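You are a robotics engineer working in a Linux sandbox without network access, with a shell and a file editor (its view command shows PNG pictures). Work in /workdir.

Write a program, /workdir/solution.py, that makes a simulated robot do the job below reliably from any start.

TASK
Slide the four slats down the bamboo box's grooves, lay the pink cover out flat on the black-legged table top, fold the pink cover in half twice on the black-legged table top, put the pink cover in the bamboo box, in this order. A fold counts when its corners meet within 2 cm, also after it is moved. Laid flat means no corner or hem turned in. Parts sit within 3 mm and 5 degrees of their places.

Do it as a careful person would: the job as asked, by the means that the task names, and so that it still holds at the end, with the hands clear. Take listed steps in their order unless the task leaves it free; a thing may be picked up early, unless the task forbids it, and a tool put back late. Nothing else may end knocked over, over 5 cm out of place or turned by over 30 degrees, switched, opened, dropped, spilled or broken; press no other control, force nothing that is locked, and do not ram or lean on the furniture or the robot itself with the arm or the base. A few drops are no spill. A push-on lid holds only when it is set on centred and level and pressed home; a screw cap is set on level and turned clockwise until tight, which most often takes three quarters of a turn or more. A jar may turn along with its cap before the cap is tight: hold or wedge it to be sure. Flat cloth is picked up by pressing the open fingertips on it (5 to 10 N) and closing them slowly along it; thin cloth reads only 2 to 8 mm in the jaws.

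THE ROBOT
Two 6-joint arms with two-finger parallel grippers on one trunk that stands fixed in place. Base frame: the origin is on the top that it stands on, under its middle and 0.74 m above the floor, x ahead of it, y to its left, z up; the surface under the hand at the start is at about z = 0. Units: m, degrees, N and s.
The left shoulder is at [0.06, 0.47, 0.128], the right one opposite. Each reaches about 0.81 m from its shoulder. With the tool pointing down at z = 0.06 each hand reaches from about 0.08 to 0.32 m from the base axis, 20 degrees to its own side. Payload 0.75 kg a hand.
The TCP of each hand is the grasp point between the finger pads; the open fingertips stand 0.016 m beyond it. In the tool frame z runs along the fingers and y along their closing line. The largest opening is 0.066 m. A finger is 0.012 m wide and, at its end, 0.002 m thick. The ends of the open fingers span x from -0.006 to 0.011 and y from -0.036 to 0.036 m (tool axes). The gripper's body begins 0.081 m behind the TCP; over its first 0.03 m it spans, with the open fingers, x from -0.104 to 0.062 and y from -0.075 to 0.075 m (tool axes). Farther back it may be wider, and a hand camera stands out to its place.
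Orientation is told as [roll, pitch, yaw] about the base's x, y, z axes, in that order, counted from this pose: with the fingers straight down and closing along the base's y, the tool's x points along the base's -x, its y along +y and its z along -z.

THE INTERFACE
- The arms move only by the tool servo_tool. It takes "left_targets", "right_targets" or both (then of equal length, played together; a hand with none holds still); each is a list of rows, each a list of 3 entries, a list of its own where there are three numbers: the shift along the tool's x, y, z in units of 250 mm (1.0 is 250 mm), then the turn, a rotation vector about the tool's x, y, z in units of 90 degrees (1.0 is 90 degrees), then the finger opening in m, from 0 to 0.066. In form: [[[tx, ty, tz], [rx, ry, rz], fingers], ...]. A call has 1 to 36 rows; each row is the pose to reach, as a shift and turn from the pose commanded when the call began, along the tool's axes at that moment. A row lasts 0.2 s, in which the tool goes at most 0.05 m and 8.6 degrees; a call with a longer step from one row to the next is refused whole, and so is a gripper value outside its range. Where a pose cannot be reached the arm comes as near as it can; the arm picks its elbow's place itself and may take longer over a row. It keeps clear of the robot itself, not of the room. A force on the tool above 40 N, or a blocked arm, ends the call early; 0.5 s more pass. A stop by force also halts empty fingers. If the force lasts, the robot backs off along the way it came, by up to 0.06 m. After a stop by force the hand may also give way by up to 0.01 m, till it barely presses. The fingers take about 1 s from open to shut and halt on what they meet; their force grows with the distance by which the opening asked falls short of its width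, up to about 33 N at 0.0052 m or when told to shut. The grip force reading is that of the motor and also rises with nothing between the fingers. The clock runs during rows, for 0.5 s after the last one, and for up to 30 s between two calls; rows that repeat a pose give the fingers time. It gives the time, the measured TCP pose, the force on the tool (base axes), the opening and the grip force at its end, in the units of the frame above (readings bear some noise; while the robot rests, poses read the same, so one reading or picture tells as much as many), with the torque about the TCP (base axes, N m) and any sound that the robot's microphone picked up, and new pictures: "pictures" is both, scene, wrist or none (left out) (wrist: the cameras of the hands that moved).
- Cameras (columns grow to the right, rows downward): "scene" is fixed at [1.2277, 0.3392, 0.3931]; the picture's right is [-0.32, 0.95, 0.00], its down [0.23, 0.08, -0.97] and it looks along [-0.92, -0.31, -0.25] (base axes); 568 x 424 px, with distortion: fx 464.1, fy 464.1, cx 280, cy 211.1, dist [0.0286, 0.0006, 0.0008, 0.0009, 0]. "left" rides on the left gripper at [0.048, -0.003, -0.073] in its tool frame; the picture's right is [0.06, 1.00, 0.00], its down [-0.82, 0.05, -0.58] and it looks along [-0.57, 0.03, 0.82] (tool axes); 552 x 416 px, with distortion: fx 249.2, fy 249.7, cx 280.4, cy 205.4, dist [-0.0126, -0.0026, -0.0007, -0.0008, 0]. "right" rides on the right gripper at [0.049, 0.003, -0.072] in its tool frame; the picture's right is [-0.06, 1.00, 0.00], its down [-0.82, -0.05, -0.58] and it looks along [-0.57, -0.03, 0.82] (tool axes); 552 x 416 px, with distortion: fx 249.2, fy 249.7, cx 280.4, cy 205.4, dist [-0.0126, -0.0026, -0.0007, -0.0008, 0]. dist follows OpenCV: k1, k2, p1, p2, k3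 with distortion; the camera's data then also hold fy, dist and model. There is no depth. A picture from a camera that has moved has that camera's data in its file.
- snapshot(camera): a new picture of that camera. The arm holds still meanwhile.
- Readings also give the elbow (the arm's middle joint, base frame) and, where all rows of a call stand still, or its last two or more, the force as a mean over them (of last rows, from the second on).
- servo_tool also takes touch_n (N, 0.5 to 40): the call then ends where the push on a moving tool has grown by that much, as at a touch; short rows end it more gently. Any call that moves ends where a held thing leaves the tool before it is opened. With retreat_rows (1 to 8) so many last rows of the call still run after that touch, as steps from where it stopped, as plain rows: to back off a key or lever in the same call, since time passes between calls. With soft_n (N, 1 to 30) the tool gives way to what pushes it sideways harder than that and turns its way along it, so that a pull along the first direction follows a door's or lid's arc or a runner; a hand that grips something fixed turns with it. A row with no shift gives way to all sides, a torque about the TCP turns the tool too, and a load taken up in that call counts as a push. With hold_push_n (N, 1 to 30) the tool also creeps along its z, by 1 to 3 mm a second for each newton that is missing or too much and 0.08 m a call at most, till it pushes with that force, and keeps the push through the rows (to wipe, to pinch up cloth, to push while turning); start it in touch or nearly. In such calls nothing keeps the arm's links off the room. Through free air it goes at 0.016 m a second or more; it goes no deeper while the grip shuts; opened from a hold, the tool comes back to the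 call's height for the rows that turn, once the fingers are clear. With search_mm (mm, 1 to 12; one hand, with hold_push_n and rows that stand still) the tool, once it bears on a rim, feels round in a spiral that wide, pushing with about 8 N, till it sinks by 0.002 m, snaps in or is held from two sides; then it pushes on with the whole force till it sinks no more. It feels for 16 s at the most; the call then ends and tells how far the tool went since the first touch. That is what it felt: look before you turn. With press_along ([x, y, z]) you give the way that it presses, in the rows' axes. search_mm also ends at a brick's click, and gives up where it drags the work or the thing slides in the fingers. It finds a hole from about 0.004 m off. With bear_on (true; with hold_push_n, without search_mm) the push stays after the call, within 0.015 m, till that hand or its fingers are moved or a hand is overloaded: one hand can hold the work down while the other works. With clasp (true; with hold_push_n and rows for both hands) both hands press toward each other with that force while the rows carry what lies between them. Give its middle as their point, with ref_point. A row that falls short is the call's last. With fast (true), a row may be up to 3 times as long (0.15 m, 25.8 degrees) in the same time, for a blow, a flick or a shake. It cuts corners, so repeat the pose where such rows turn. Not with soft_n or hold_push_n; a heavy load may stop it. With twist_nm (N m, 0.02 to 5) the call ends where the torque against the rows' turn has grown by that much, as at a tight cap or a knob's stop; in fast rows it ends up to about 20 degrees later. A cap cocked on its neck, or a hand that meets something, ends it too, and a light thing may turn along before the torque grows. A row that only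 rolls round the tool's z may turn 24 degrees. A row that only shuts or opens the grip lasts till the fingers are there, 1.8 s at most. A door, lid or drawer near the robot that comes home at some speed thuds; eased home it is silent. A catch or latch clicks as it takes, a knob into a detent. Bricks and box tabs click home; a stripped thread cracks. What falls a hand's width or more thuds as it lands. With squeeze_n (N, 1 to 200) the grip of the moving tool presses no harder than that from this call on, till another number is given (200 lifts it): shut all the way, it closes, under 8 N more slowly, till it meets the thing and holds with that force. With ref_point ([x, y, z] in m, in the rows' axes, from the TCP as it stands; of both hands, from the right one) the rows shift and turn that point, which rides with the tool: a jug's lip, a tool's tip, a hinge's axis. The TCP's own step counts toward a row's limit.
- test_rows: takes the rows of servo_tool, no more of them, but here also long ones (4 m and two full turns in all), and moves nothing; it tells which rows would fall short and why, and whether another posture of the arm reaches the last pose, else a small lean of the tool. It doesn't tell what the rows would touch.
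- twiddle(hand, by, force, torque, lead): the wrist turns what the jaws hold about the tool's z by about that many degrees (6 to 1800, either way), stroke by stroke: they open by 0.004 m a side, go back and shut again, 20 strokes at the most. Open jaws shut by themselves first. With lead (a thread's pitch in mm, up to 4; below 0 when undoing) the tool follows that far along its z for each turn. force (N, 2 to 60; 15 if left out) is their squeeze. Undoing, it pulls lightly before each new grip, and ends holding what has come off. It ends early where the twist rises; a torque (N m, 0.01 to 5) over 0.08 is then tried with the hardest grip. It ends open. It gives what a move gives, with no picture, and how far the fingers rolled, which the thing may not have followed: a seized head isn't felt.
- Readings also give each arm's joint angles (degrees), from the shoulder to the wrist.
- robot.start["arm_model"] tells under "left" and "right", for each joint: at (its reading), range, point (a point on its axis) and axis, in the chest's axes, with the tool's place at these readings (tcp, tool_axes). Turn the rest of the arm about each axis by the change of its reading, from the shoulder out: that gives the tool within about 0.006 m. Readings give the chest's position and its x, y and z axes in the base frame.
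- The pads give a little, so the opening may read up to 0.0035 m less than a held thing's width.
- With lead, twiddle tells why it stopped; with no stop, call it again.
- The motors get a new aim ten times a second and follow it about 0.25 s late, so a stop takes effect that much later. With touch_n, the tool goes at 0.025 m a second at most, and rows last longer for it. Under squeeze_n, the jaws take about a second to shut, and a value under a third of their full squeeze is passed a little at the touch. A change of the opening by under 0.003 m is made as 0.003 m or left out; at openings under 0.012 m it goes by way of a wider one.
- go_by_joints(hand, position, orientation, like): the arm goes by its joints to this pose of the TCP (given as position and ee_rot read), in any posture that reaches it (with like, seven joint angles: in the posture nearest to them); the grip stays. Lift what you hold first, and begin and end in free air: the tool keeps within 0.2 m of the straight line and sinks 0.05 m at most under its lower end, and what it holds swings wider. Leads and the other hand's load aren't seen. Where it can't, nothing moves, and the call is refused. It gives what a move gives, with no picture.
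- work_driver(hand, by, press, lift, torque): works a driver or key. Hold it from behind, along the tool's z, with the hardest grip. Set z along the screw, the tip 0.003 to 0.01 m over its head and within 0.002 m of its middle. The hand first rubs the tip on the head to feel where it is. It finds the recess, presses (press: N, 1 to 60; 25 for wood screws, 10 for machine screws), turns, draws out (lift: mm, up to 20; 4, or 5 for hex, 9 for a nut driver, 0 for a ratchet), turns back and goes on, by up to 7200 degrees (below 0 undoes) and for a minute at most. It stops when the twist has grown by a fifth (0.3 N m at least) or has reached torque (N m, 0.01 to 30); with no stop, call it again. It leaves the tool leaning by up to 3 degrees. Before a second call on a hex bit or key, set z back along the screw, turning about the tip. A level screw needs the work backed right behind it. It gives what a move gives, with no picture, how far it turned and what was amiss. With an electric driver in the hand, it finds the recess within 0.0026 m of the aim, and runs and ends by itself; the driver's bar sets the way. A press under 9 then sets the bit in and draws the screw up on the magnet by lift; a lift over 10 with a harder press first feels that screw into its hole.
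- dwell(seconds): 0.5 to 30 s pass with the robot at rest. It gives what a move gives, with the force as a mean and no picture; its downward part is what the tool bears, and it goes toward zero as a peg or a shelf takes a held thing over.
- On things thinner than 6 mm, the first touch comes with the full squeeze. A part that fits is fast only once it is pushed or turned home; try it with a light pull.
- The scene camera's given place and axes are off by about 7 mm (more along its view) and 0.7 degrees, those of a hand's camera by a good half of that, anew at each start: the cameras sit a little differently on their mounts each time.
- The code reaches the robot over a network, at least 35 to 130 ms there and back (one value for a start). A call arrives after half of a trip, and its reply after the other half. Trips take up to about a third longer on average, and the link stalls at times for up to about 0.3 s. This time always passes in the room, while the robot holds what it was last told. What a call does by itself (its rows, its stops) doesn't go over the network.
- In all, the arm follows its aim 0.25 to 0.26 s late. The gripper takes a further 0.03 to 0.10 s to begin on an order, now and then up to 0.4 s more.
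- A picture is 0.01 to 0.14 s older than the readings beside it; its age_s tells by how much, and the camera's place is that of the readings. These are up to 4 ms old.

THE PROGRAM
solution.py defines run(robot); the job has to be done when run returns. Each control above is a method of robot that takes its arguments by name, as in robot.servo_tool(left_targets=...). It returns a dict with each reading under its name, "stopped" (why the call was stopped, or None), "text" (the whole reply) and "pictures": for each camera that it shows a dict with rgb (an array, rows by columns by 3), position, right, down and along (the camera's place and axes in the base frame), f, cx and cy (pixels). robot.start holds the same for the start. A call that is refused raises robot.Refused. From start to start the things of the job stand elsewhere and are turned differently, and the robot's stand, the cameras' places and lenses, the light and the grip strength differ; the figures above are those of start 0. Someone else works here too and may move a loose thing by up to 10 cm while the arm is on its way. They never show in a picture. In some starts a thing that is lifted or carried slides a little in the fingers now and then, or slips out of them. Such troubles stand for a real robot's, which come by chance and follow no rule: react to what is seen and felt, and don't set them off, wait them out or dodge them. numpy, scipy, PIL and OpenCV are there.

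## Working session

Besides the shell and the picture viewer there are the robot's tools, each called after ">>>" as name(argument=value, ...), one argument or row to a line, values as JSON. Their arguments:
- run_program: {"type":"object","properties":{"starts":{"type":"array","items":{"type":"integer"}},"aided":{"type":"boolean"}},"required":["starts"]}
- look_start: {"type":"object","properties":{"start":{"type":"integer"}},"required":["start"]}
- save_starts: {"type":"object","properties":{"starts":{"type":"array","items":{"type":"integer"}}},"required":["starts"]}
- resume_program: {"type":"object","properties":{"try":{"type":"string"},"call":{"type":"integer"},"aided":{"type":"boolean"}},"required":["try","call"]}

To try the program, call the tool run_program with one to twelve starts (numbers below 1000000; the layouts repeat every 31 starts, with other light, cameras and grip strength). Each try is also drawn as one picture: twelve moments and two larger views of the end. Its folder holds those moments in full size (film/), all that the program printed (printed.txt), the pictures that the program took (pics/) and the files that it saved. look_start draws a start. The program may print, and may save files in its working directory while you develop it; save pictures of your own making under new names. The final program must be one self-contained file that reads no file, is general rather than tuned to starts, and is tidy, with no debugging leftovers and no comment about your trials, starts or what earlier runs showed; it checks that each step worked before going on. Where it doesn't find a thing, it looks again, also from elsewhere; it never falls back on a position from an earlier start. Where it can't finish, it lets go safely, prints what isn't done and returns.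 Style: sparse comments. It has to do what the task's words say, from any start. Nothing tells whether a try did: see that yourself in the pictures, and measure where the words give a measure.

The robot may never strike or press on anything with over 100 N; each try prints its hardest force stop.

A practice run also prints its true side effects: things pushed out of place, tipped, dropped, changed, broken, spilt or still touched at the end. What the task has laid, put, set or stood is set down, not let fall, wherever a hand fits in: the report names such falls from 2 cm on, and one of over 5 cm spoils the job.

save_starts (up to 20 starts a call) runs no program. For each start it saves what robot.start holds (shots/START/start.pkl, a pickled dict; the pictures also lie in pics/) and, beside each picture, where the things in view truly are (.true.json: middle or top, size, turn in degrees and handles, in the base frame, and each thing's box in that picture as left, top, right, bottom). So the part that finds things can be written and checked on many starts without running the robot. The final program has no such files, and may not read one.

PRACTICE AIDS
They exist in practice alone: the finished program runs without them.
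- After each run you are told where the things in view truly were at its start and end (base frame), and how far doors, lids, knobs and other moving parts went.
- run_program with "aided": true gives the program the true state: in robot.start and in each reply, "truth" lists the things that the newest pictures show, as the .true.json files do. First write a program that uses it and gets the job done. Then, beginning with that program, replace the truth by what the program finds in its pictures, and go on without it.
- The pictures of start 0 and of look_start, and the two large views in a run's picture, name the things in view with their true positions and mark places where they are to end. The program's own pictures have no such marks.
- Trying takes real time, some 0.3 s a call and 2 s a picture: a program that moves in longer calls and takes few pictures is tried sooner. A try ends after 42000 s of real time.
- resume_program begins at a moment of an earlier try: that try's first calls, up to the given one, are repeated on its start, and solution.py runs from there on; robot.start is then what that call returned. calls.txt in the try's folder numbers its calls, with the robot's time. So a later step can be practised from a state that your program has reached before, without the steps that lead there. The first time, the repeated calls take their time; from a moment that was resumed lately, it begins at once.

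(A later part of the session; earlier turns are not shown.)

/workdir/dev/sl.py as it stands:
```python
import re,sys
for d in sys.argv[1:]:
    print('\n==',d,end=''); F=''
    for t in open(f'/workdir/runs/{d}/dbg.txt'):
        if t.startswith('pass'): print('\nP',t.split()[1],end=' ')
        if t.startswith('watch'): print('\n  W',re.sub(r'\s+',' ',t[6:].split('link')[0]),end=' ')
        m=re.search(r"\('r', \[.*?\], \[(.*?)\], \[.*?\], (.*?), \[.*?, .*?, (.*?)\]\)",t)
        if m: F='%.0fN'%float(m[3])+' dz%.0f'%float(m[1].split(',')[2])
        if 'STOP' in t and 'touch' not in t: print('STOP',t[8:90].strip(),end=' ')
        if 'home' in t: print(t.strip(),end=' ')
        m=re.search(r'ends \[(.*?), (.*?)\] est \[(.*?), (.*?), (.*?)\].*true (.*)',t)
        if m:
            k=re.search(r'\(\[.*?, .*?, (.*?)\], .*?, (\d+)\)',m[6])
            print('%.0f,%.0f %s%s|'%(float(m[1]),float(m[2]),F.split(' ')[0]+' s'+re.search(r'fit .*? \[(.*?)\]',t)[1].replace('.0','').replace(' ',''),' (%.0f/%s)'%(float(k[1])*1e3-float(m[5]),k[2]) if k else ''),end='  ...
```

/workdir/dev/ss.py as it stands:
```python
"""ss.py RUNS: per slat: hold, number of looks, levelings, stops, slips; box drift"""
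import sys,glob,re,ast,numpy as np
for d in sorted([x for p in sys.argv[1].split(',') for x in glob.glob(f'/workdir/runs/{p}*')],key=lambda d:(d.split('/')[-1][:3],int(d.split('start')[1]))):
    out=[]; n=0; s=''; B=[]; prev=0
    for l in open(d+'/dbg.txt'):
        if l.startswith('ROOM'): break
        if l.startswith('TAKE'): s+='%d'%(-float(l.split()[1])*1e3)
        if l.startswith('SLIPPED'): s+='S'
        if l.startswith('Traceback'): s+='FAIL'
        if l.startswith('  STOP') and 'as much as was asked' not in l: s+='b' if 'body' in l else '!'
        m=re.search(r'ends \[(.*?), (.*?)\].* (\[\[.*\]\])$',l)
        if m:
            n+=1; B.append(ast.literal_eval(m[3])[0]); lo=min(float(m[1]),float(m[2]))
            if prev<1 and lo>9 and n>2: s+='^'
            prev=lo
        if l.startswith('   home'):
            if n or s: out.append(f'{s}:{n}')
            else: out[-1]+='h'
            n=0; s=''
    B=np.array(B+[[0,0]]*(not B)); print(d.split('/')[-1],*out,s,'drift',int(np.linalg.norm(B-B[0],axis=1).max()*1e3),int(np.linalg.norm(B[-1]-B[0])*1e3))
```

>>> run_program(
  starts=[51,55,60,61,62,63,64,65,66,67,68,69],
  aided=true,
)

```text
start 51: the program ran to its end; ended at 652 s after 288 calls; force stops 0; side effects: cb side1 is still touched; picture: runs/062_start51/film.png
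truly, at the start (base frame, m): side slat middle [0.305, 0.356, 0.034], turned 5.0 degrees; side slat middle [0.31, 0.307, 0.034], turned 5.0 degrees; side slat middle [0.314, 0.257, 0.034], turned 5.0 degrees; side slat middle [0.319, 0.207, 0.034], turned 5.0 degrees; pink cover middle [0.355, -0.059, 0.021], its own corners [[0.281, 0.054, 0.04], [0.318, -0.106, 0.003], [0.369, -0.193, 0.003], [0.449, 0.079, 0.01]], 32% lying open; black-legged table top top [0.29, -0.05, 0.0], turned -90.0 degrees; bamboo box top [0.305, -0.4, 0.009], turned 0.0 degrees; bamboo box middle [0.305, -0.4, 0.031], turned -90.0 degrees; yellow t-shirt middle [0.594, -0.5, 0.035], its own corners (two of the hem, then the upper outer ends) [[0.513, -0.495, 0.002], [0.589, -0.477, 0.001], [0.61, -0.598, 0.001], [0.533, -0.427, 0.003]], the middle of its top edge [0.686, -0.552, 0.002], 17% lying open; slat insert middle [0.312, 0.282, 0.012], turned -85.0 degrees
truly, at the end (base frame, m): side slat middle [0.305, 0.356, 0.034], turned 5.0 degrees; side slat middle [0.184, -0.356, 0.099], turned -87.0 degrees; side slat middle [0.433, -0.369, 0.035], turned -87.0 degrees; side slat middle [0.314, -0.5, 0.035], turned -177.0 degrees; pink cover middle [0.355, -0.059, 0.021], its own corners [[0.281, 0.054, 0.04], [0.318, -0.106, 0.003], [0.369, -0.193, 0.003], [0.449, 0.079, 0.01]], 32% lying open; bamboo box top [0.307, -0.375, 0.009], turned 3.0 degrees; bamboo box middle [0.307, -0.375, 0.031], turned -87.0 degrees
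insert
    raise Failed('a slat would not go down its grooves')
<run_path>.Failed: a slat would not go down its grooves

start 55: the program ran to its end; ended at 454 s after 225 calls; force stops 0; side effects: cb side2 is still touched; picture: runs/062_start55/film.png
truly, at the start (base frame, m): side slat middle [0.321, 0.336, 0.034], turned 6.0 degrees; side slat middle [0.325, 0.286, 0.034], turned 6.0 degrees; side slat middle [0.33, 0.237, 0.034], turned 6.0 degrees; side slat middle [0.335, 0.187, 0.034], turned 6.0 degrees; pink cover middle [0.355, -0.059, 0.021], its own corners [[0.281, 0.054, 0.04], [0.318, -0.106, 0.003], [0.369, -0.193, 0.003], [0.449, 0.079, 0.01]], 32% lying open; black-legged table top top [0.29, -0.05, 0.0], turned -90.0 degrees; bamboo box top [0.305, -0.4, 0.009], turned 0.0 degrees; bamboo box middle [0.305, -0.4, 0.031], turned -90.0 degrees; yellow t-shirt middle [0.594, -0.5, 0.035], its own corners (two of the hem, then the upper outer ends) [[0.513, -0.495, 0.002], [0.589, -0.477, 0.001], [0.61, -0.598, 0.001], [0.533, -0.427, 0.003]], the middle of its top edge [0.686, -0.552, 0.002], 17% lying open; slat insert middle [0.328, 0.262, 0.012], turned -84.0 degrees
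truly, at the end (base frame, m): side slat middle [0.32, 0.337, 0.034], turned 6.0 degrees; side slat middle [0.325, 0.287, 0.034], turned 6.0 degrees; side slat middle [0.203, -0.353, 0.104], turned -92.0 degrees; side slat middle [0.326, -0.5, 0.035], turned 179.0 degrees; pink cover middle [0.355, -0.059, 0.021], its own corners [[0.281, 0.054, 0.04], [0.318, -0.106, 0.003], [0.369, -0.193, 0.003], [0.449, 0.079, 0.01]], 32% lying open; bamboo box top [0.328, -0.375, 0.009], turned -1.0 degrees; bamboo box middle [0.328, -0.375, 0.031], turned -91.0 degrees; slat insert middle [0.328, 0.262, 0.012], turned -84.0 degrees; yellow t-shirt middle [0.594, -0.5, 0.035], its own corners (two of the hem, then the upper outer ends) [[0.513, -0.495, 0.002], [0.589, -0.477, 0.001], [0.61, -0.598, 0.001], [0.533, -0.427, 0.003]], the middle of its top edge [0.686, -0.552, 0.002], 17% lying open
insert
    raise Failed('a slat would not go down its grooves')
<run_path>.Failed: a slat would not go down its grooves

start 60: the program ran to its end; ended at 410 s after 219 calls; force stops 0; side effects: none; picture: runs/062_start60/film.png
truly, at the start (base frame, m): side slat middle [0.357, 0.356, 0.034], turned 3.0 degrees; side slat middle [0.36, 0.306, 0.034], turned 3.0 degrees; side slat middle [0.363, 0.256, 0.034], turned 3.0 degrees; side slat middle [0.365, 0.206, 0.034], turned 3.0 degrees; pink cover middle [0.355, -0.059, 0.021], its own corners [[0.281, 0.054, 0.04], [0.318, -0.106, 0.003], [0.369, -0.193, 0.003], [0.449, 0.079, 0.01]], 32% lying open; black-legged table top top [0.29, -0.05, 0.0], turned -90.0 degrees; bamboo box top [0.305, -0.4, 0.009], turned 0.0 degrees; slat insert middle [0.361, 0.281, 0.012], turned -87.0 degrees; bamboo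 box middle [0.305, -0.4, 0.031], turned -90.0 degrees; yellow t-shirt middle [0.594, -0.5, 0.035], its own corners (two of the hem, then the upper outer ends) [[0.513, -0.495, 0.002], [0.589, -0.477, 0.001], [0.61, -0.598, 0.001], [0.533, -0.427, 0.003]], the middle of its top edge [0.686, -0.552, 0.002], 17% lying open
truly, at the end (base frame, m): side slat middle [0.304, -0.281, 0.035], turned 180.0 degrees; side slat middle [0.429, -0.406, 0.035], turned -90.0 degrees; side slat middle [0.178, -0.405, 0.035], turned -90.0 degrees; side slat middle [0.303, -0.531, 0.035], turned 180.0 degrees; pink cover middle [0.355, -0.059, 0.021], its own corners [[0.281, 0.054, 0.04], [0.318, -0.106, 0.003], [0.369, -0.193, 0.003], [0.449, 0.079, 0.01]], 32% lying open; bamboo box top [0.304, -0.405, 0.009], turned 0.0 degrees; bamboo box middle [0.304, -0.405, 0.031], turned -90.0 degrees; yellow t-shirt middle [0.594, -0.5, 0.035], its own corners (two of the hem, then the upper outer ends) [[0.513, -0.495, 0.002], [0.589, -0.477, 0.001], [0.61, -0.598, 0.001], [0.533, -0.427, 0.003]], the middle of its top edge [0.686, -0.552, 0.002], 17% lying open

start 61: the program ran to its end; ended at 521 s after 266 calls; force stops 0; side effects: none; picture: runs/062_start61/film.png
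truly, at the start (base frame, m): side slat middle [0.307, 0.341, 0.034], turned 20.0 degrees; side slat middle [0.325, 0.295, 0.034], turned 20.0 degrees; side slat middle [0.342, 0.248, 0.034], turned 20.0 degrees; side slat middle [0.359, 0.201, 0.034], turned 20.0 degrees; pink cover middle [0.355, -0.059, 0.021], its own corners [[0.281, 0.054, 0.04], [0.318, -0.106, 0.003], [0.369, -0.193, 0.003], [0.449, 0.079, 0.01]], 32% lying open; bamboo box top [0.305, -0.4, 0.009], turned 0.0 degrees; bamboo box middle [0.305, -0.4, 0.031], turned -90.0 degrees; slat insert middle [0.333, 0.271, 0.012], turned -70.0 degrees; yellow t-shirt middle [0.594, -0.5, 0.035], its own corners (two of the hem, then the upper outer ends) [[0.513, -0.495, 0.002], [0.589, -0.477, 0.001], [0.61, -0.598, 0.001], [0.533, -0.427, 0.003]], the middle of its top edge [0.686, -0.552, 0.002], 17% lying open
truly, at the end (base frame, m): side slat middle [0.307, -0.274, 0.035], turned 180.0 degrees; side slat middle [0.431, -0.399, 0.035], turned -90.0 degrees; side slat middle [0.182, -0.397, 0.035], turned -90.0 degrees; side slat middle [0.307, -0.524, 0.035], turned 180.0 degrees; pink cover middle [0.355, -0.059, 0.021], its own corners [[0.281, 0.054, 0.04], [0.318, -0.106, 0.003], [0.369, -0.193, 0.003], [0.449, 0.079, 0.01]], 32% lying open; bamboo box top [0.307, -0.398, 0.009], turned 0.0 degrees; bamboo box middle [0.307, -0.398, 0.031], turned -90.0 degrees; yellow t-shirt middle [0.594, -0.5, 0.035], its own corners (two of the hem, then the upper outer ends) [[0.513, -0.495, 0.002], [0.589, -0.477, 0.001], [0.61, -0.598, 0.001], [0.533, -0.427, 0.003]], the middle of its top edge [0.686, -0.552, 0.002], 17% lying open; slat insert middle [0.332, 0.273, 0.012], turned -69.0 degrees

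start 62: the program ran to its end; ended at 521 s after 274 calls; force stops 0; side effects: none; picture: runs/062_start62/film.png
truly, at the start (base frame, m): side slat middle [0.304, 0.346, 0.034], turned -12.0 degrees; side slat middle [0.293, 0.298, 0.034], turned -12.0 degrees; side slat middle [0.282, 0.249, 0.034], turned -12.0 degrees; side slat middle [0.271, 0.2, 0.034], turned -12.0 degrees; pink cover middle [0.355, -0.059, 0.021], its own corners [[0.281, 0.054, 0.04], [0.318, -0.106, 0.003], [0.369, -0.193, 0.003], [0.449, 0.079, 0.01]], 32% lying open; black-legged table top top [0.29, -0.05, 0.0], turned -90.0 degrees; bamboo box top [0.305, -0.4, 0.009], turned 0.0 degrees; bamboo box middle [0.305, -0.4, 0.031], turned -90.0 degrees; yellow t-shirt middle [0.594, -0.5, 0.035], its own corners (two of the hem, then the upper outer ends) [[0.513, -0.495, 0.002], [0.589, -0.477, 0.001], [0.61, -0.598, 0.001], [0.533, -0.427, 0.003]], the middle of its top edge [0.686, -0.552, 0.002], 17% lying open; slat insert middle [0.288, 0.273, 0.012], turned -102.0 degrees
truly, at the end (base frame, m): side slat middle [0.32, -0.278, 0.035], turned 177.0 degrees; side slat middle [0.438, -0.409, 0.035], turned -93.0 degrees; side slat middle [0.189, -0.398, 0.035], turned -93.0 degrees; side slat middle [0.307, -0.528, 0.035], turned 177.0 degrees; pink cover middle [0.355, -0.059, 0.021], its own corners [[0.281, 0.054, 0.04], [0.318, -0.106, 0.003], [0.369, -0.193, 0.003], [0.449, 0.079, 0.01]], 32% lying open; bamboo box top [0.314, -0.403, 0.009], turned -3.0 degrees; bamboo box middle [0.314, -0.403, 0.031], turned -93.0 degrees; yellow t-shirt middle [0.594, -0.5, 0.035], its own corners (two of the hem, then the upper outer ends) [[0.513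, -0.495, 0.002], [0.589, -0.477, 0.001], [0.61, -0.598, 0.001], [0.533, -0.427, 0.003]], the middle of its top edge [0.686, -0.552, 0.002], 17% lying open; panel insert middle [0.23, -0.345, -0.228], turned -90.0 degrees

start 63: the program ran to its end; ended at 482 s after 261 calls; force stops 0; side effects: none; picture: runs/062_start63/film.png
truly, at the start (base frame, m): side slat middle [0.386, 0.354, 0.034], turned -4.0 degrees; side slat middle [0.383, 0.304, 0.034], turned -4.0 degrees; side slat middle [0.379, 0.254, 0.034], turned -4.0 degrees; side slat middle [0.376, 0.204, 0.034], turned -4.0 degrees; pink cover middle [0.355, -0.059, 0.021], its own corners [[0.281, 0.054, 0.04], [0.318, -0.106, 0.003], [0.369, -0.193, 0.003], [0.449, 0.079, 0.01]], 32% lying open; bamboo box top [0.305, -0.4, 0.009], turned 0.0 degrees; bamboo box middle [0.305, -0.4, 0.031], turned -90.0 degrees; slat insert middle [0.381, 0.279, 0.012], turned -94.0 degrees; yellow t-shirt middle [0.594, -0.5, 0.035], its own corners (two of the hem, then the upper outer ends) [[0.513, -0.495, 0.002], [0.589, -0.477, 0.001], [0.61, -0.598, 0.001], [0.533, -0.427, 0.003]], the middle of its top edge [0.686, -0.552, 0.002], 17% lying open
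truly, at the end (base frame, m): side slat middle [0.314, -0.275, 0.035], turned 178.0 degrees; side slat middle [0.185, -0.397, 0.035], turned -92.0 degrees; side slat middle [0.435, -0.403, 0.035], turned -92.0 degrees; side slat middle [0.306, -0.525, 0.035], turned 178.0 degrees; pink cover middle [0.355, -0.059, 0.021], its own corners [[0.281, 0.054, 0.04], [0.318, -0.106, 0.003], [0.369, -0.193, 0.003], [0.449, 0.079, 0.01]], 32% lying open; bamboo box top [0.31, -0.4, 0.009], turned -2.0 degrees; bamboo box middle [0.31, -0.4, 0.031], turned -92.0 degrees; yellow t-shirt middle [0.594, -0.5, 0.035], its own corners (two of the hem, then the upper outer ends) [[0.513, -0.495, 0.002], [0.589, -0.477, 0.001], [0.61, -0.598, 0.001], [0.533, -0.427, 0.003]], the middle of its top edge [0.686, -0.552, 0.002], 17% lying open

start 64: the program ran to its end; ended at 463 s after 243 calls; force stops 0; side effects: none; picture: runs/062_start64/film.png
truly, at the start (base frame, m): side slat middle [0.296, 0.347, 0.034], turned 19.0 degrees; side slat middle [0.313, 0.3, 0.034], turned 19.0 degrees; side slat middle [0.329, 0.252, 0.034], turned 19.0 degrees; side slat middle [0.345, 0.205, 0.034], turned 19.0 degrees; pink cover middle [0.355, -0.059, 0.021], its own corners [[0.281, 0.054, 0.04], [0.318, -0.106, 0.003], [0.369, -0.193, 0.003], [0.449, 0.079, 0.01]], 32% lying open; bamboo box top [0.305, -0.4, 0.009], turned 0.0 degrees; slat insert middle [0.321, 0.276, 0.012], turned -71.0 degrees; bamboo box middle [0.305, -0.4, 0.031], turned -90.0 degrees; yellow t-shirt middle [0.594, -0.5, 0.035], its own corners (two of the hem, then the upper outer ends) [[0.513, -0.495, 0.002], [0.589, -0.477, 0.001], [0.61, -0.598, 0.001], [0.533, -0.427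, 0.003]], the middle of its top edge [0.686, -0.552, 0.002], 17% lying open
truly, at the end (base frame, m): side slat middle [0.31, -0.28, 0.035], turned 180.0 degrees; side slat middle [0.434, -0.406, 0.035], turned -90.0 degrees; side slat middle [0.184, -0.404, 0.035], turned -90.0 degrees; side slat middle [0.309, -0.53, 0.035], turned 180.0 degrees; pink cover middle [0.355, -0.059, 0.021], its own corners [[0.281, 0.054, 0.04], [0.318, -0.106, 0.003], [0.369, -0.193, 0.003], [0.449, 0.079, 0.01]], 32% lying open; bamboo box top [0.309, -0.405, 0.009], turned 0.0 degrees; bamboo box middle [0.309, -0.405, 0.031], turned -90.0 degrees; yellow t-shirt middle [0.594, -0.5, 0.035], its own corners (two of the hem, then the upper outer ends) [[0.513, -0.495, 0.002], [0.589, -0.477, 0.001], [0.61, -0.598, 0.001], [0.533, -0.427, 0.003]], the middle of its top edge [0.686, -0.552, 0.002], 17% lying open

start 65: the program ran to its end; ended at 426 s after 236 calls; force stops 0; side effects: none; picture: runs/062_start65/film.png
truly, at the start (base frame, m): side slat middle [0.319, 0.346, 0.034], turned -3.0 degrees; side slat middle [0.317, 0.296, 0.034], turned -3.0 degrees; side slat middle [0.314, 0.246, 0.034], turned -3.0 degrees; side slat middle [0.312, 0.196, 0.034], turned -3.0 degrees; pink cover middle [0.355, -0.059, 0.021], its own corners [[0.281, 0.054, 0.04], [0.318, -0.106, 0.003], [0.369, -0.193, 0.003], [0.449, 0.079, 0.01]], 32% lying open; black-legged table top top [0.29, -0.05, 0.0], turned -90.0 degrees; bamboo box top [0.305, -0.4, 0.009], turned 0.0 degrees; slat insert middle [0.316, 0.271, 0.012], turned -93.0 degrees; bamboo box middle [0.305, -0.4, 0.031], turned -90.0 degrees; yellow t-shirt middle [0.594, -0.5, 0.035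], its own corners (two of the hem, then the upper outer ends) [[0.513, -0.495, 0.002], [0.589, -0.477, 0.001], [0.61, -0.598, 0.001], [0.533, -0.427, 0.003]], the middle of its top edge [0.686, -0.552, 0.002], 17% lying open
truly, at the end (base frame, m): side slat middle [0.305, -0.283, 0.035], turned -179.0 degrees; side slat middle [0.431, -0.406, 0.035], turned -89.0 degrees; side slat middle [0.181, -0.41, 0.035], turned -89.0 degrees; side slat middle [0.307, -0.533, 0.035], turned -179.0 degrees; pink cover middle [0.355, -0.059, 0.021], its own corners [[0.281, 0.054, 0.04], [0.318, -0.106, 0.003], [0.369, -0.193, 0.003], [0.449, 0.079, 0.01]], 32% lying open; bamboo box top [0.306, -0.408, 0.009], turned 1.0 degrees; bamboo box middle [0.306, -0.408, 0.031], turned -89.0 degrees; yellow t-shirt middle [0.594, -0.5, 0.035], its own corners (two of the hem, then the upper outer ends) [[0.513, -0.495, 0.002], [0.589, -0.477, 0.001], [0.61, -0.598, 0.001], [0.533, -0.427, 0.003]], the middle of its top edge [0.686, -0.552, 0.002], 17% lying open

start 66: the program ran to its end; ended at 406 s after 224 calls; force stops 0; side effects: none; picture: runs/062_start66/film.png
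truly, at the start (base frame, m): side slat middle [0.367, 0.349, 0.034], turned -6.0 degrees; side slat middle [0.361, 0.299, 0.034], turned -6.0 degrees; side slat middle [0.356, 0.249, 0.034], turned -6.0 degrees; side slat middle [0.351, 0.2, 0.034], turned -6.0 degrees; pink cover middle [0.355, -0.059, 0.021], its own corners [[0.281, 0.054, 0.04], [0.318, -0.106, 0.003], [0.369, -0.193, 0.003], [0.449, 0.079, 0.01]], 32% lying open; black-legged table top top [0.29, -0.05, 0.0], turned -90.0 degrees; bamboo box top [0.305, -0.4, 0.009], turned 0.0 degrees; bamboo box middle [0.305, -0.4, 0.031], turned -90.0 degrees; yellow t-shirt middle [0.594, -0.5, 0.035], its own corners (two of the hem, then the upper outer ends) [[0.513, -0.495, 0.002], [0.589, -0.477, 0.001], [0.61, -0.598, 0.001], [0.533, -0.427, 0.003]], the middle of its top edge [0.686, -0.552, 0.002], 17% lying open; slat insert middle [0.359, 0.274, 0.012], turned -96.0 degrees
truly, at the end (base frame, m): side slat middle [0.302, -0.276, 0.035], turned -180.0 degrees; side slat middle [0.427, -0.4, 0.035], turned -90.0 degrees; side slat middle [0.176, -0.402, 0.035], turned -90.0 degrees; side slat middle [0.302, -0.526, 0.035], turned -180.0 degrees; pink cover middle [0.355, -0.059, 0.021], its own corners [[0.281, 0.054, 0.04], [0.318, -0.106, 0.003], [0.369, -0.193, 0.003], [0.449, 0.079, 0.01]], 32% lying open; bamboo box top [0.302, -0.401, 0.009], turned 0.0 degrees; bamboo box middle [0.302, -0.401, 0.031], turned -90.0 degrees; yellow t-shirt middle [0.594, -0.5, 0.035], its own corners (two of the hem, then the upper outer ends) [[0.513, -0.495, 0.002], [0.589, -0.477, 0.001], [0.61, -0.598, 0.001], [0.533, -0.427, 0.003]], the middle of its top edge [0.686, -0.552, 0.002], 17% lying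 open

start 67: the program ran to its end; ended at 396 s after 219 calls; force stops 0; side effects: none; picture: runs/062_start67/film.png
truly, at the start (base frame, m): side slat middle [0.361, 0.353, 0.034], turned -9.0 degrees; side slat middle [0.353, 0.304, 0.034], turned -9.0 degrees; side slat middle [0.344, 0.254, 0.034], turned -9.0 degrees; side slat middle [0.336, 0.205, 0.034], turned -9.0 degrees; pink cover middle [0.355, -0.059, 0.021], its own corners [[0.281, 0.054, 0.04], [0.318, -0.106, 0.003], [0.369, -0.193, 0.003], [0.449, 0.079, 0.01]], 32% lying open; bamboo box top [0.305, -0.4, 0.009], turned 0.0 degrees; slat insert middle [0.348, 0.279, 0.012], turned -99.0 degrees; bamboo box middle [0.305, -0.4, 0.031], turned -90.0 degrees; yellow t-shirt middle [0.594, -0.5, 0.035], its own corners (two of the hem, then the upper outer ends) [[0.513, -0.495, 0.002], [0.589, -0.477, 0.001], [0.61, -0.598, 0.001], [0.533, -0.427, 0.003]], the middle of its top edge [0.686, -0.552, 0.002], 17% lying open
truly, at the end (base frame, m): side slat middle [0.315, -0.278, 0.035], turned 178.0 degrees; side slat middle [0.436, -0.407, 0.035], turned -92.0 degrees; side slat middle [0.186, -0.398, 0.035], turned -92.0 degrees; side slat middle [0.308, -0.528, 0.035], turned 178.0 degrees; pink cover middle [0.355, -0.059, 0.021], its own corners [[0.281, 0.054, 0.04], [0.318, -0.106, 0.003], [0.369, -0.193, 0.003], [0.449, 0.079, 0.01]], 32% lying open; bamboo box top [0.311, -0.403, 0.009], turned -2.0 degrees; bamboo box middle [0.311, -0.403, 0.031], turned -92.0 degrees; yellow t-shirt middle [0.594, -0.5, 0.035], its own corners (two of the hem, then the upper outer ends) [[0.513, -0.495, 0.002], [0.589, -0.477, 0.001], [0.61, -0.598, 0.001],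 [0.533, -0.427, 0.003]], the middle of its top edge [0.686, -0.552, 0.002], 17% lying open

start 68: the program ran to its end; ended at 484 s after 259 calls; force stops 0; side effects: none; picture: runs/062_start68/film.png
truly, at the start (base frame, m): side slat middle [0.316, 0.343, 0.034], turned 3.0 degrees; side slat middle [0.319, 0.293, 0.034], turned 3.0 degrees; side slat middle [0.322, 0.243, 0.034], turned 3.0 degrees; side slat middle [0.324, 0.193, 0.034], turned 3.0 degrees; pink cover middle [0.355, -0.059, 0.021], its own corners [[0.281, 0.054, 0.04], [0.318, -0.106, 0.003], [0.369, -0.193, 0.003], [0.449, 0.079, 0.01]], 32% lying open; bamboo box top [0.305, -0.4, 0.009], turned 0.0 degrees; slat insert middle [0.32, 0.268, 0.012], turned -87.0 degrees; bamboo box middle [0.305, -0.4, 0.031], turned -90.0 degrees; yellow t-shirt middle [0.594, -0.5, 0.035], its own corners (two of the hem, then the upper outer ends) [[0.513, -0.495, 0.002], [0.589, -0.477, 0.001], [0.61, -0.598, 0.001], [0.533, -0.427, 0.003]], the middle of its top edge [0.686, -0.552, 0.002], 17% lying open
truly, at the end (base frame, m): side slat middle [0.319, -0.275, 0.035], turned 178.0 degrees; side slat middle [0.438, -0.406, 0.035], turned -93.0 degrees; side slat middle [0.188, -0.394, 0.035], turned -93.0 degrees; side slat middle [0.308, -0.524, 0.035], turned 177.0 degrees; pink cover middle [0.355, -0.059, 0.021], its own corners [[0.281, 0.054, 0.04], [0.318, -0.106, 0.003], [0.369, -0.193, 0.003], [0.449, 0.079, 0.01]], 32% lying open; bamboo box top [0.313, -0.4, 0.009], turned -3.0 degrees; bamboo box middle [0.313, -0.4, 0.031], turned -93.0 degrees; yellow t-shirt middle [0.594, -0.5, 0.035], its own corners (two of the hem, then the upper outer ends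) [[0.513, -0.495, 0.002], [0.589, -0.477, 0.001], [0.61, -0.598, 0.001], [0.533, -0.427, 0.003]], the middle of its top edge [0.686, -0.552, 0.002], 17% lying open; slat insert middle [0.32, 0.268, 0.012], turned -87.0 degrees

start 69: the program ran to its end; ended at 556 s after 290 calls; force stops 0; side effects: cb side1 is still touched; picture: runs/062_start69/film.png
truly, at the start (base frame, m): side slat middle [0.324, 0.357, 0.034], turned -5.0 degrees; side slat middle [0.32, 0.308, 0.034], turned -5.0 degrees; side slat middle [0.316, 0.258, 0.034], turned -5.0 degrees; side slat middle [0.312, 0.208, 0.034], turned -5.0 degrees; pink cover middle [0.355, -0.059, 0.021], its own corners [[0.281, 0.054, 0.04], [0.318, -0.106, 0.003], [0.369, -0.193, 0.003], [0.449, 0.079, 0.01]], 32% lying open; black-legged table top top [0.29, -0.05, 0.0], turned -90.0 degrees; bamboo box top [0.305, -0.4, 0.009], turned 0.0 degrees; bamboo box middle [0.305, -0.4, 0.031], turned -90.0 degrees; yellow t-shirt middle [0.594, -0.5, 0.035], its own corners (two of the hem, then the upper outer ends) [[0.513, -0.495, 0.002], [0.589, -0.477, 0.001], [0.61, -0.598, 0.001], [0.533, -0.427, 0.003]], the middle of its top edge [0.686, -0.552, 0.002], 17% lying open; slat insert middle [0.318, 0.283, 0.012], turned -95.0 degrees
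truly, at the end (base frame, m): side slat middle [0.324, 0.357, 0.034], turned -5.0 degrees; side slat middle [0.2, -0.343, 0.108], turned -90.0 degrees; side slat middle [0.452, -0.362, 0.035], turned -89.0 degrees; side slat middle [0.328, -0.489, 0.035], turned -179.0 degrees; pink cover middle [0.355, -0.059, 0.021], its own corners [[0.281, 0.054, 0.04], [0.318, -0.106, 0.003], [0.369, -0.193, 0.003], [0.449, 0.079, 0.01]], 32% lying open; bamboo box top [0.326, -0.364, 0.009], turned 1.0 degrees; bamboo box middle [0.326, -0.364, 0.031], turned -89.0 degrees; panel insert middle [0.23, -0.345, -0.228], turned -90.0 degrees; yellow t-shirt middle [0.594, -0.5, 0.035], its own corners (two of the hem, then the upper outer ends) [[0.513, -0.495, 0.002], [0.589, -0.477, 0.001], [0.61, -0.598, 0.001], [0.533, -0.427, 0.003]], the middle of its top edge [0.686, -0.552, 0.002], 17% lying open
insert
    raise Failed('a slat would not go down its grooves')
<run_path>.Failed: a slat would not go down its grooves
```

```bash
cd /workdir; python3 dev/ss.py 062
```

```text
062_start51 21:7 21:9 51^FAIL drift 25 25
062_start55 21:7 51^^^^^^^FAIL drift 33 33
062_start60 21:7 46:7 21:8 21:9  drift 5 5
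062_start61 21:8 51^^^:26 21:9 21:8  drift 8 2
062_start62 21^:15 46^:13 21:10 21:12  drift 13 9
062_start63 21:7 21:9 46^:14 21^:14  drift 8 5
062_start64 21:9 41^:15 21:7 21:10  drift 10 6
062_start65 21:7 41:12 21:7 21!:8  drift 8 8
062_start66 21!:9 41:7 21:8 21:8  drift 3 3
062_start67 21:7 41:10 21:10 21:8  drift 11 1
062_start68 21^:16 46:9 21:16 21:8  drift 13 1
062_start69 21:7 21:10 46^^^^^^^FAIL drift 41 41
```

```bash
cd /workdir; python3 dev/sl.py 062_start51 062_start55 062_start69 062_start61 | sed 's/STOP "stopped in row [0-9]* (right hand): the force on the tool changed by as much as was a/T/g' | cut -c1-1700
```

```text
== 062_start51
P 0.91 17,12 1N s-1,-0.5 (0/1)| 5,16 -0N s-1,-0.5 (1/2)| -3,4 0N s-2,-1 (2/1)| -1,-6 -1N s-2,-2 (1/1)| -6,-6 -0N s-2,-2 (1/0)| -22,-23 1N s-2,-2 (2/0)| T -54,-53 5N s-3,-2 (3/0)| home [-2.0, -2.0] 0.79 75 
P 0.91 24,19 1N s3,-0.5 (-2/1)| 3,16 -0N s2,0 (-1/3)| 3,3 -0N s2,-2.5 (-1/1)| -3,4 -1N s1,-3.5 (-0/1)| -9,-2 0N s2,-1.5 (-0/0)| -3,-10 -0N s1,-3 (-1/2)| -8,-9 0N s2,-3.5 (-1/1)| -23,-23 0N s2,-3 (-2/0)| T -48,-47 0N s4,-3 (-4/0)| home [1.2, 1.4] 0.75 146 
P 0.93 3,26 1N s6,6 (2/5)| 8,16 1N s6,5.5 (0/2)| -12,3 -0N s6,6.5 (2/3)| -21,3 2N s6,12.5 (2/5)| -18,3 2N s8,17.5 (2/4)| -31,41 1N s8,17 (8/17)| 3,16 0N s7,18 (3/2)| -4,5 0N s7,18 (2/1)| -17,3 -0N s8,23 (2/4)| -20,3 0N s9,29 (3/5)| -10,29 0N s7,9 (4/9)| 4,19 0N s7,10 (2/2)| -2,4 1N s7,9.5 (1/1)| -7,6 0N s7,10 (2/2)| -16,3 0N s8,14.5 (1/4)| -20,3 2N s9,20 (1/5)| -25,4 1N s10,27 (3/6)| -7,27 0N s8,8.5 (3/8)| 4,17 -1N s7,9 (3/2)| -4,7 -0N s7,9 (2/2)| -4,-4 0N s8,13.5 (-1/4)| -30,3 1N s9,17 (3/7)| -5,-4 1N s9,22.5 (-1/5)| -33,3 -0N s11,26 (2/9)| -24,35 -0N s9,14 (6/14)| 3,17 0N s8,15 (3/3)| -6,4 1N s8,15.5 (3/2)| -18,3 2N s9,20.5 (2/4)| -22,4 1N s10,27.5 (2/5)| 10,23 -0N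 s10,3 (2/2)| 3,15 1N s8,3.5 (3/2)| -4,7 0N s8,3.5 (2/2)| -20,2 -0N s9,9 (3/5)| -44,-7 -0N s-5,18 (19/5)| -7,52 0N s9,14 (6/14)| 6,18 -1N s9,14.5 (1/2)| -5,4 0N s10,15 (1/1)| -22,2 0N s10,20.5 (3/5)| -18,2 0N s11,25.5 (3/4)| -29,43 0N s11,17.5 (7/18)| 4,17 0N s10,18 (2/3)| -5,6 -0N s10,18.5 (2/2)| -44,-3 1N s-1,28.5 (18/5)| 3,3 0N s12,28.5 (2/1)| -3,7 0N s12,28 (2/2)| -4,-5 0N s-2,38 (-0/4)| -30,2 0N s14,36 (3/7)| 
== 062_start55
P 0.92 14,14 1N s-1,0.5 (1/1)| 5,16 1N s-1,0.5 (0/2)| -4,3 1N s-1,0 (1/1)| -6,-2 -0N s-1,1 (0/0)| -7,-8 1N s-1,1 (1/1)| -23,-25 2N s-2,0.5 (1/0)| T -54,-51 3N s-1,1.5 (2/0)| home [-1.5, -1.6] 0.69 75 
P 0.82 54,7 5N s2,-11.5 (-2/12)| 9,17 1N s4,-12 (-0/2)| -6,6 0N s4,-12 (-0/3)| -20,4 0N s5,-6 (0/6)| -22,3 0N s5,0.5 (-0/6)| 11,22 0N s4,2 (2/1)| 12,15 1N s5,0.5 (-2/1)| -4,6 0N s6,0.5 (-2/3)| -22,3 1N s6,6.5 (0/6)| -22,3 -0N s7,12.5 (-0/6)| -20,3 1N s7,18 (-0/6)| 15,19 0N s5,0.5 (1/0)| 11,16 1N s6,-0.5 (-1/1)| -9,6 -1N s5,0.5 (1/3)| -23,3 1N s6,7 (2/6)| -19,3 -0N s7,12.5 (-0/6)| 18,20 -0N s6,1 (-1/0)| 2,15 -0N s6,0.5 (1/2)| -4,8 -1N s6,1 (1/2)| -19,3 -0N s7,6.5 (0/6)| -20,3 0N s8,12 (-0/6)| 18,19 0N s6,1 (-2/0)| 2,15 0N s7,0.5 (0/3)| -5,7 0N s6,1 (1/2)| -20,4 0N s7,7 (1/5)| -44,-7 0N s-7,16 (18/6)| -7,52 1N s7,14 (5/13)| 11,15 0N s7,12.5 (0/1)| -2,3 -0N s8,12 (-2/2)| -4,7 0N s8,12 (-1/3)| -18,3 1N s9,16.5 (-1/6)| -19,2 -1N s10,22 (-1/6)| -19,2 -0N s11,27 (-0/6)| 13,18 -1N s7,1 (1/0)| 12,16 0N s9,-0.5 (-2/2)| -5,5 -0N s-5,7.5 (-2/3)| -22,3 -1N s9,5.5 (-0/7)| -20,3 1N s10,11 (-1/6)| -20,2 0N s10,16.5 (-1/6)| 14,19 0N s8,1 (0/0)| 12,16 -0N s10,-0.5 (-2/1)| -5,5 -1N s-3,8.5 (-2/3)| -22,3 -0N s9,5.5 (-0/7)| -20,2 1N s10,11 (0/6)| -17,2 0N s11,16 (-1/5)| 
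== 062_start69
P 0.84 14,14 1N s-0,0.5 (1/1)| 6,17 0N s-0,0.5 (1/2)| -5,4 1N s-0,0 (0/2)| -4,-2 -0N s-0,0.5 (1/1)| -10,-6 0N s-0,1.5 (1/1)| -23,-24 2N s-0,1.5 (1/0)| T -52,-52 3N s-0,1.5 (1/0)| home [0.3, 0.1] 0.89 150 
P 0.83 18,14 2N s2,-0.5 (-1/1)| 3,18 0N s1,0.5 (0/3)| 1,12 -0N s2,0.5 (-1/2)| 0,6 -0N s2,-1 (-2/1)| -6,4 1N s1,-1.5 (-0/3)| -5,2 0N s2,0.5 (-1/1)| -5,-4 0N s2,0.5 (-2/0)| -8,-10 -1N s2,0 (-1/0)| -24,-23 -0N s1,0 (-1/1)| T -48,-50 4N s2,0 (-2/0)| home [1.1, 0.8] 0.77 146 
P 0.91 -1,27 2N s3,7 (1/6)| 4,16 -1N s2,7.5 (2/1)| 1,3 -0N s3,6 (0/1)| -9,8 -0N s2,7.5 (2/3)| -21,4 0N s3,13.5 (3/5)| -15,3 2N s4,18 (0/4)| -23,3 1N s4,24 (3/5)| 13,21 -1N s2,2 (2/0)| 10,17 0N s3,1 (1/1)| -10,4 -1N s2,1.5 (2/2)| -17,3 -1N s3,6 (1/5)| -21,3 2N s4,12 (1/5)| -24,3 1N s4,18.5 (2/5)| 14,21 1N s2,1.5 (2/0)| 6,16 2N s3,1 (2/1)| -8,6 0N s3,2 (2/2)| -18,2 -0N s4,7 (2/4)| -22,4 1N s4,13 (2/5)| 18,22 0N s4,1 (0/1)| 3,17 -0N s4,1.5 (1/2)| -6,6 0N s3,2 (3/1)| -13,2 0N s5,5.5 (1/3)| -25,2 1N s4,12 (4/5)| -16,2 1N s5,16.5 (3/3)| 18,22 -0N s4,1 (1/0)| 2,17 0N s4,2 (2/2)| 1,6 0N s5,0.5 (1/1)| -14,7 -0N s3,3 (3/4)| -15,1 0N s4,7 (2/4)| -17,1 1N s4,11.5 (2/4)| -18,2 1N s5,16 (1/5)| 14,21 0N s3,1.5 (1/0)| 7,16 -0N s4,1 (2/1)| -7,3 0N s3,1 (3/2)| -13,2 -1N s4,4.5 (2/3)| -14,2 1N s4,8 (1/4)| -16,1 0N s5,12 (1/4)| -18,0 0N s5,16.5 (2/5)| 18,21 -1N s4,1 (2/0)| 7,15 1N s4,0 (1/2)| -5,7 0N s4,0.5 (1/3)| -16,1 -1N s4,4.5 (2/4)| -17,2 0N s5,9 (2/5)| -15,2 0N s5,13 (1/4)| 16,20 -0N s3,1.5 (2/0)| -4,19 1N s2,4.5 (2/5)| -15,1 2N s3,8 (1/4)| -15,2 0N s3,12 (1/4)| -22,2 0N s2,18 (4/4)| 
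== 062_start61
P 0.89 16,14 1N s-1,0 (1/1)| 5,16 -0N s-1,0 (2/2)| -6,1 1N s-2,-1 (2/1)| -6,-2 -0N s-1,0 (1/1)| -6,-7 -0N s-1,0 (1/0)| -12,-11 0N s-1,0 (1/0)| -22,-24 -0N s-2,-0.5 (1/0)| T -54,-54 3N s-3,-0.5 (3/0)| home [-0.2, -2.5] 0.86 78 
P 0.8 6,24 2N s2,4 (1/4)| 5,16 -0N s2,4 (1/2)| -7,3 -0N s2,4 (0/2)| -24,4 -0N s3,11 (0/6)| -22,3 1N s4,17 (0/5)| 18,17 0N s1,0 (2/1)| 8,15 0N s2,-1 (1/2)| -12,7 0N s2,1 (2/3)| -18,3 1N s3,6 (0/4)| -18,4 0N s4,11 (1/5)| -17,-0 0N s4,15 (1/4)| 16,19 -1N s2,1 (1/1)| 9,16 1N s3,0 (0/2)| -11,6 0N s2,1.5 (2/2)| -19,5 -1N s4,7.5 (0/5)| -25,5 -0N s5,14.5 (0/6)| 16,17 1N s2,0.5 (2/1)| 8,16 -0N s3,0 (1/1)| -2,4 -2N s3,-1.5 (-0/1)| -8,7 0N s3,-0.5 (1/2)| -22,3 -1N s4,6 (1/5)| -13,-1 0N s4,8.5 (0/2)| -9,-4 0N s4,9.5 (1/1)| -10,-10 1N s4,9.5 (1/0)| -24,-24 2N s3,9.5 (1/0)| T -49,-52 4N s3,9 (-0/0)| home [-0.7, 1.2] 0.76 112 
P 0.91 21,18 0N s2,-0.5 (-2/0)| 2,18 1N s1,1 (0/3)| -3,5 1N s1,0.5 (-1/1)| -4,-4 1N s2,0.5 (-2/0)| -14,-6 0N s2,2.5 (0/0)| -5,-16 -0N s2,0 (-1/2)| -10,-12 0N s2,-0.5 (-1/0)| -24,-21 1N s1,0 (-1/1)| T -49,-50 0N s1,-0.5 (-2/0)| home [-2.6, 2.0] 0.65 111 
P 0.92 21,23 1N s3,0.5 (-2/1)| 6,16 2N s3,0.5 (-2/2)| -6,4 -0N s3,0.5 (-2/3)| -11,-1 -0N s3,3 (-2/3)| -6,-4 -0N s3,3.5 (-2/1)| -10,-9 -1N s3,3.5 (-2/1)| -23,-23 1N s3,3.5 (-1/0)| T -50,-51 3N s2,3.5 (-0/0)| home [0.4, 0.5] 0.88 150 
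```

```bash
cd /workdir && sed -n 1,140p src/30_vision.py
```

```text
# ---------------------------------------------------------------- pictures

def camera_pose(picture):
    u, _, vt = np.linalg.svd(np.column_stack([picture['right'], picture['down'], picture['along']]))
    return pose(picture['position'], u @ vt)


def sample(image, uv, border=cv2.BORDER_REPLICATE):
    uv = np.asarray(uv, np.float32)
    return cv2.remap(image, uv[..., 0], uv[..., 1], cv2.INTER_LINEAR, borderMode=border)


def disc(radius):
    return cv2.getStructuringElement(cv2.MORPH_ELLIPSE, (2 * radius + 1, 2 * radius + 1))


class View:
    """A picture from a hand's camera, placed by that arm's calibration."""
    FINGER = np.array([(0.007, 0, 0.017), (-0.007, 0, 0.017), (0.007, 0.003, 0.017), (0.013, 0.1, -0.034),
                       (-0.05, 0.1, -0.06), (-0.03, 0.005, -0.07)])

    def __init__(self, picture, arm):
        self.rgb = np.asarray(picture['rgb'])[..., :3]
        self.T = camera_pose(picture)
        self.K = np.array([[picture['f'], 0, picture['cx']], [0, picture.get('fy', picture['f']), picture['cy']], [0, 0, 1]])
        self.dist = np.array(picture.get('dist', np.zeros(5)), float)
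        self.image = cv2.GaussianBlur(self.rgb.astype(np.float32), (0, 0), 0.7)
        self.height, self.width = self.rgb.shape[:2]
        self.arm, self.q = arm, arm.solve(self.T @ inv(arm.lens))
        self.place()
        self.hidden = np.zeros((self.height, self.width), np.float32)
        for side in (1, -1):
            C = carry(inv(self.T) @ self.hand, (self.FINGER + [0, arm.width / 2, 0]) * [1, side, 1]) @ self.K.T
            cv2.fillConvexPoly(self.hidden, cv2.convexHull((C[:, :2] / C[:, 2:]).astype(np.int32)), 1)
        self.hidden = cv2.dilate(self.hidden, disc(3))

    def place(self):
        self.hand = self.arm.true_pose(self.q)
        self.T = self.hand @ self.arm.lens @ nudge(self.arm.mount)

    def pixels(self, points):
        C = (np.asarray(points, float) - self.T[:3, 3]) @ self.T[:3, :3]
        z = np.maximum(C[..., 2], 1e-3)
        x, y = np.clip(C[..., 0] / z, -2, 2), np.clip(C[..., 1] / z, -2, 2)
        k1, k2, p1, p2, k3 = self.dist
        r2 = x * x + y * y
        g = 1 + r2 * (k1 + r2 * (k2 + r2 * k3))
        return np.stack([self.K[0, 0] * (x * g + 2 * p1 * x * y + p2 * (r2 + 2 * x * x)) + self.K[0, 2],
                         self.K[1, 1] * (y * g + 2 * p2 * x * y + p1 * (r2 + 2 * y * y)) + self.K[1, 2]], -1)

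    def rays(self, uv):
        xy = cv2.undistortPoints(np.asarray(uv, float).reshape(-1, 1, 2), self.K, self.dist)[:, 0]
        return np.c_[xy, np.ones(len(xy))] @ self.T[:3, :3].T

    def ground(self, uv, z=0.0):
        d = self.rays(uv)
        return self.T[:3, 3] + d * ((z - self.T[2, 3]) / np.minimum(d[:, 2], -1e-3))[:, None]

    def inside(self, uv, border=3):
        return ((uv > border) & (uv < [self.width - 1 - border, self.height - 1 - border])).all(-1)

    def doubt(self, T, mm, degrees):
        """An uncertainty of the hand's pose, expressed as one of a thing at pose T."""
        A = adjoint(inv(T) @ self.hand)
        return A @ spread(mm, degrees) @ A.T


# ---------------------------------------------------------------- rigid things, fitted by their edges

SLAT = np.array([0.237, 0.006, 0.052])
BOX_HALF, POST_IN, POST_TOP, FLOOR, GROOVE_AT, MOUTH = 0.137, 0.113, 0.062, 0.008, 0.125, 0.0045
LEDGE = POST_TOP - 0.003
WIDE = (16, 12, 8, 6, 4, 3, 2, 2)
CUBE = np.array(list(itertools.product((-0.5, 0.5), repeat=3)))
RACK_HALF, RACK_SLOTS = (0.135, 0.1), (-0.075, -0.025, 0.025, 0.075)


class Shape:
    """Points on a thing's edges, and the blocks that may hide them."""

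    def __init__(self):
        self.P, self.D, self.tags, self.blocks = np.zeros((0, 3)), np.zeros((0, 3)), np.zeros(0, int), []

    def edge(self, a, b, tag=-1):
        a, b = np.array(a, float), np.array(b, float)
        length = np.linalg.norm(b - a)
        n = max(1, int(length / (0.003 if length > 0.03 else 0.0015)) - 1)
        self.P = np.vstack([self.P, a + np.outer(np.arange(1, n + 1) / (n + 1), b - a)])
        self.D = np.vstack([self.D, np.tile(unit(b - a), (n, 1))])
        self.tags = np.r_[self.tags, [tag] * n]

    def ring(self, corners, z, tag=-1):
        for a, b in zip(corners, corners[1:] + corners[:1]):
            self.edge((*a, z), (*b, z), tag)

    def block(self, centre, size, tag=-1, foot=False):
        (x0, y0, z0), (x1, y1, z1) = np.subtract(centre, np.divide(size, 2)), np.add(centre, np.divide(size, 2))
        corners = [(x0, y0), (x1, y0), (x1, y1), (x0, y1)]
        self.ring(corners, z1, tag)
        if foot:
            self.ring(corners, z0)
        for c in corners:
            self.edge((*c, z0), (*c, z1))
        self.blocks.append([(x0, y0, z0), (x1, y1, z1)])

    def visible(self, eye):
        blocks = np.array(self.blocks).reshape(-1, 2, 3)
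        d = eye - self.P
        d = np.where(np.abs(d) < 1e-9, 1e-9, d)[:, None]
        a, b = (blocks[:, 0] + 1e-4 - self.P[:, None]) / d, (blocks[:, 1] - 1e-4 - self.P[:, None]) / d
        enter, leave = np.minimum(a, b).max(2), np.maximum(a, b).min(2)
        return ~((enter < leave) & (leave > 0) & (enter < 1)).any(1)


def wall_pose(side):
    """Where the slat of this side (0 to 3) sits in the box."""
    return turn(yaw=90 * side) @ shift(0, GROOVE_AT, FLOOR + SLAT[2] / 2)


def slot_pose(slot):
    return shift(0, RACK_SLOTS[slot], FLOOR + SLAT[2] / 2)


def box_shape(walls=()):
    shape = Shape()
    shape.block((0, 0, FLOOR / 2), (2 * BOX_HALF, 2 * BOX_HALF, FLOOR), foot=True)
    o, i, near, far = BOX_HALF, POST_IN, GROOVE_AT - MOUTH, GROOVE_AT + MOUTH
    for sx, sy in itertools.product((-1, 1), repeat=2):
        def mirrored(corners):
            return [(sx * a, sy * b) for a, b in corners]
        shape.ring(mirrored([(o, o), (i, o), (i, far), (near, far), (near, near), (far, near), (far, i), (o, i)]), POST_TOP)
        shape.ring(mirrored([(i, i), (near, i), (near, near), (i, near)]), POST_TOP)
        for c in mirrored([(o, o), (i, o), (o, i), (i, i), (i, near + 0.001), (i, far - 0.001), (near + 0.001, i), (far - 0.001, i)]):
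            shape.edge((*c, FLOOR), (*c, LEDGE))
        xy = np.sort(mirrored([(i, i), (o, o)]), axis=0)
        shape.blocks.append([(*xy[0], FLOOR), (*xy[1], POST_TOP)])
    for side in walls:
        T = wall_pose(side)
        shape.block(T[:3, 3], np.abs(T[:3, :3]) @ SLAT, tag=side)
    return shape
```

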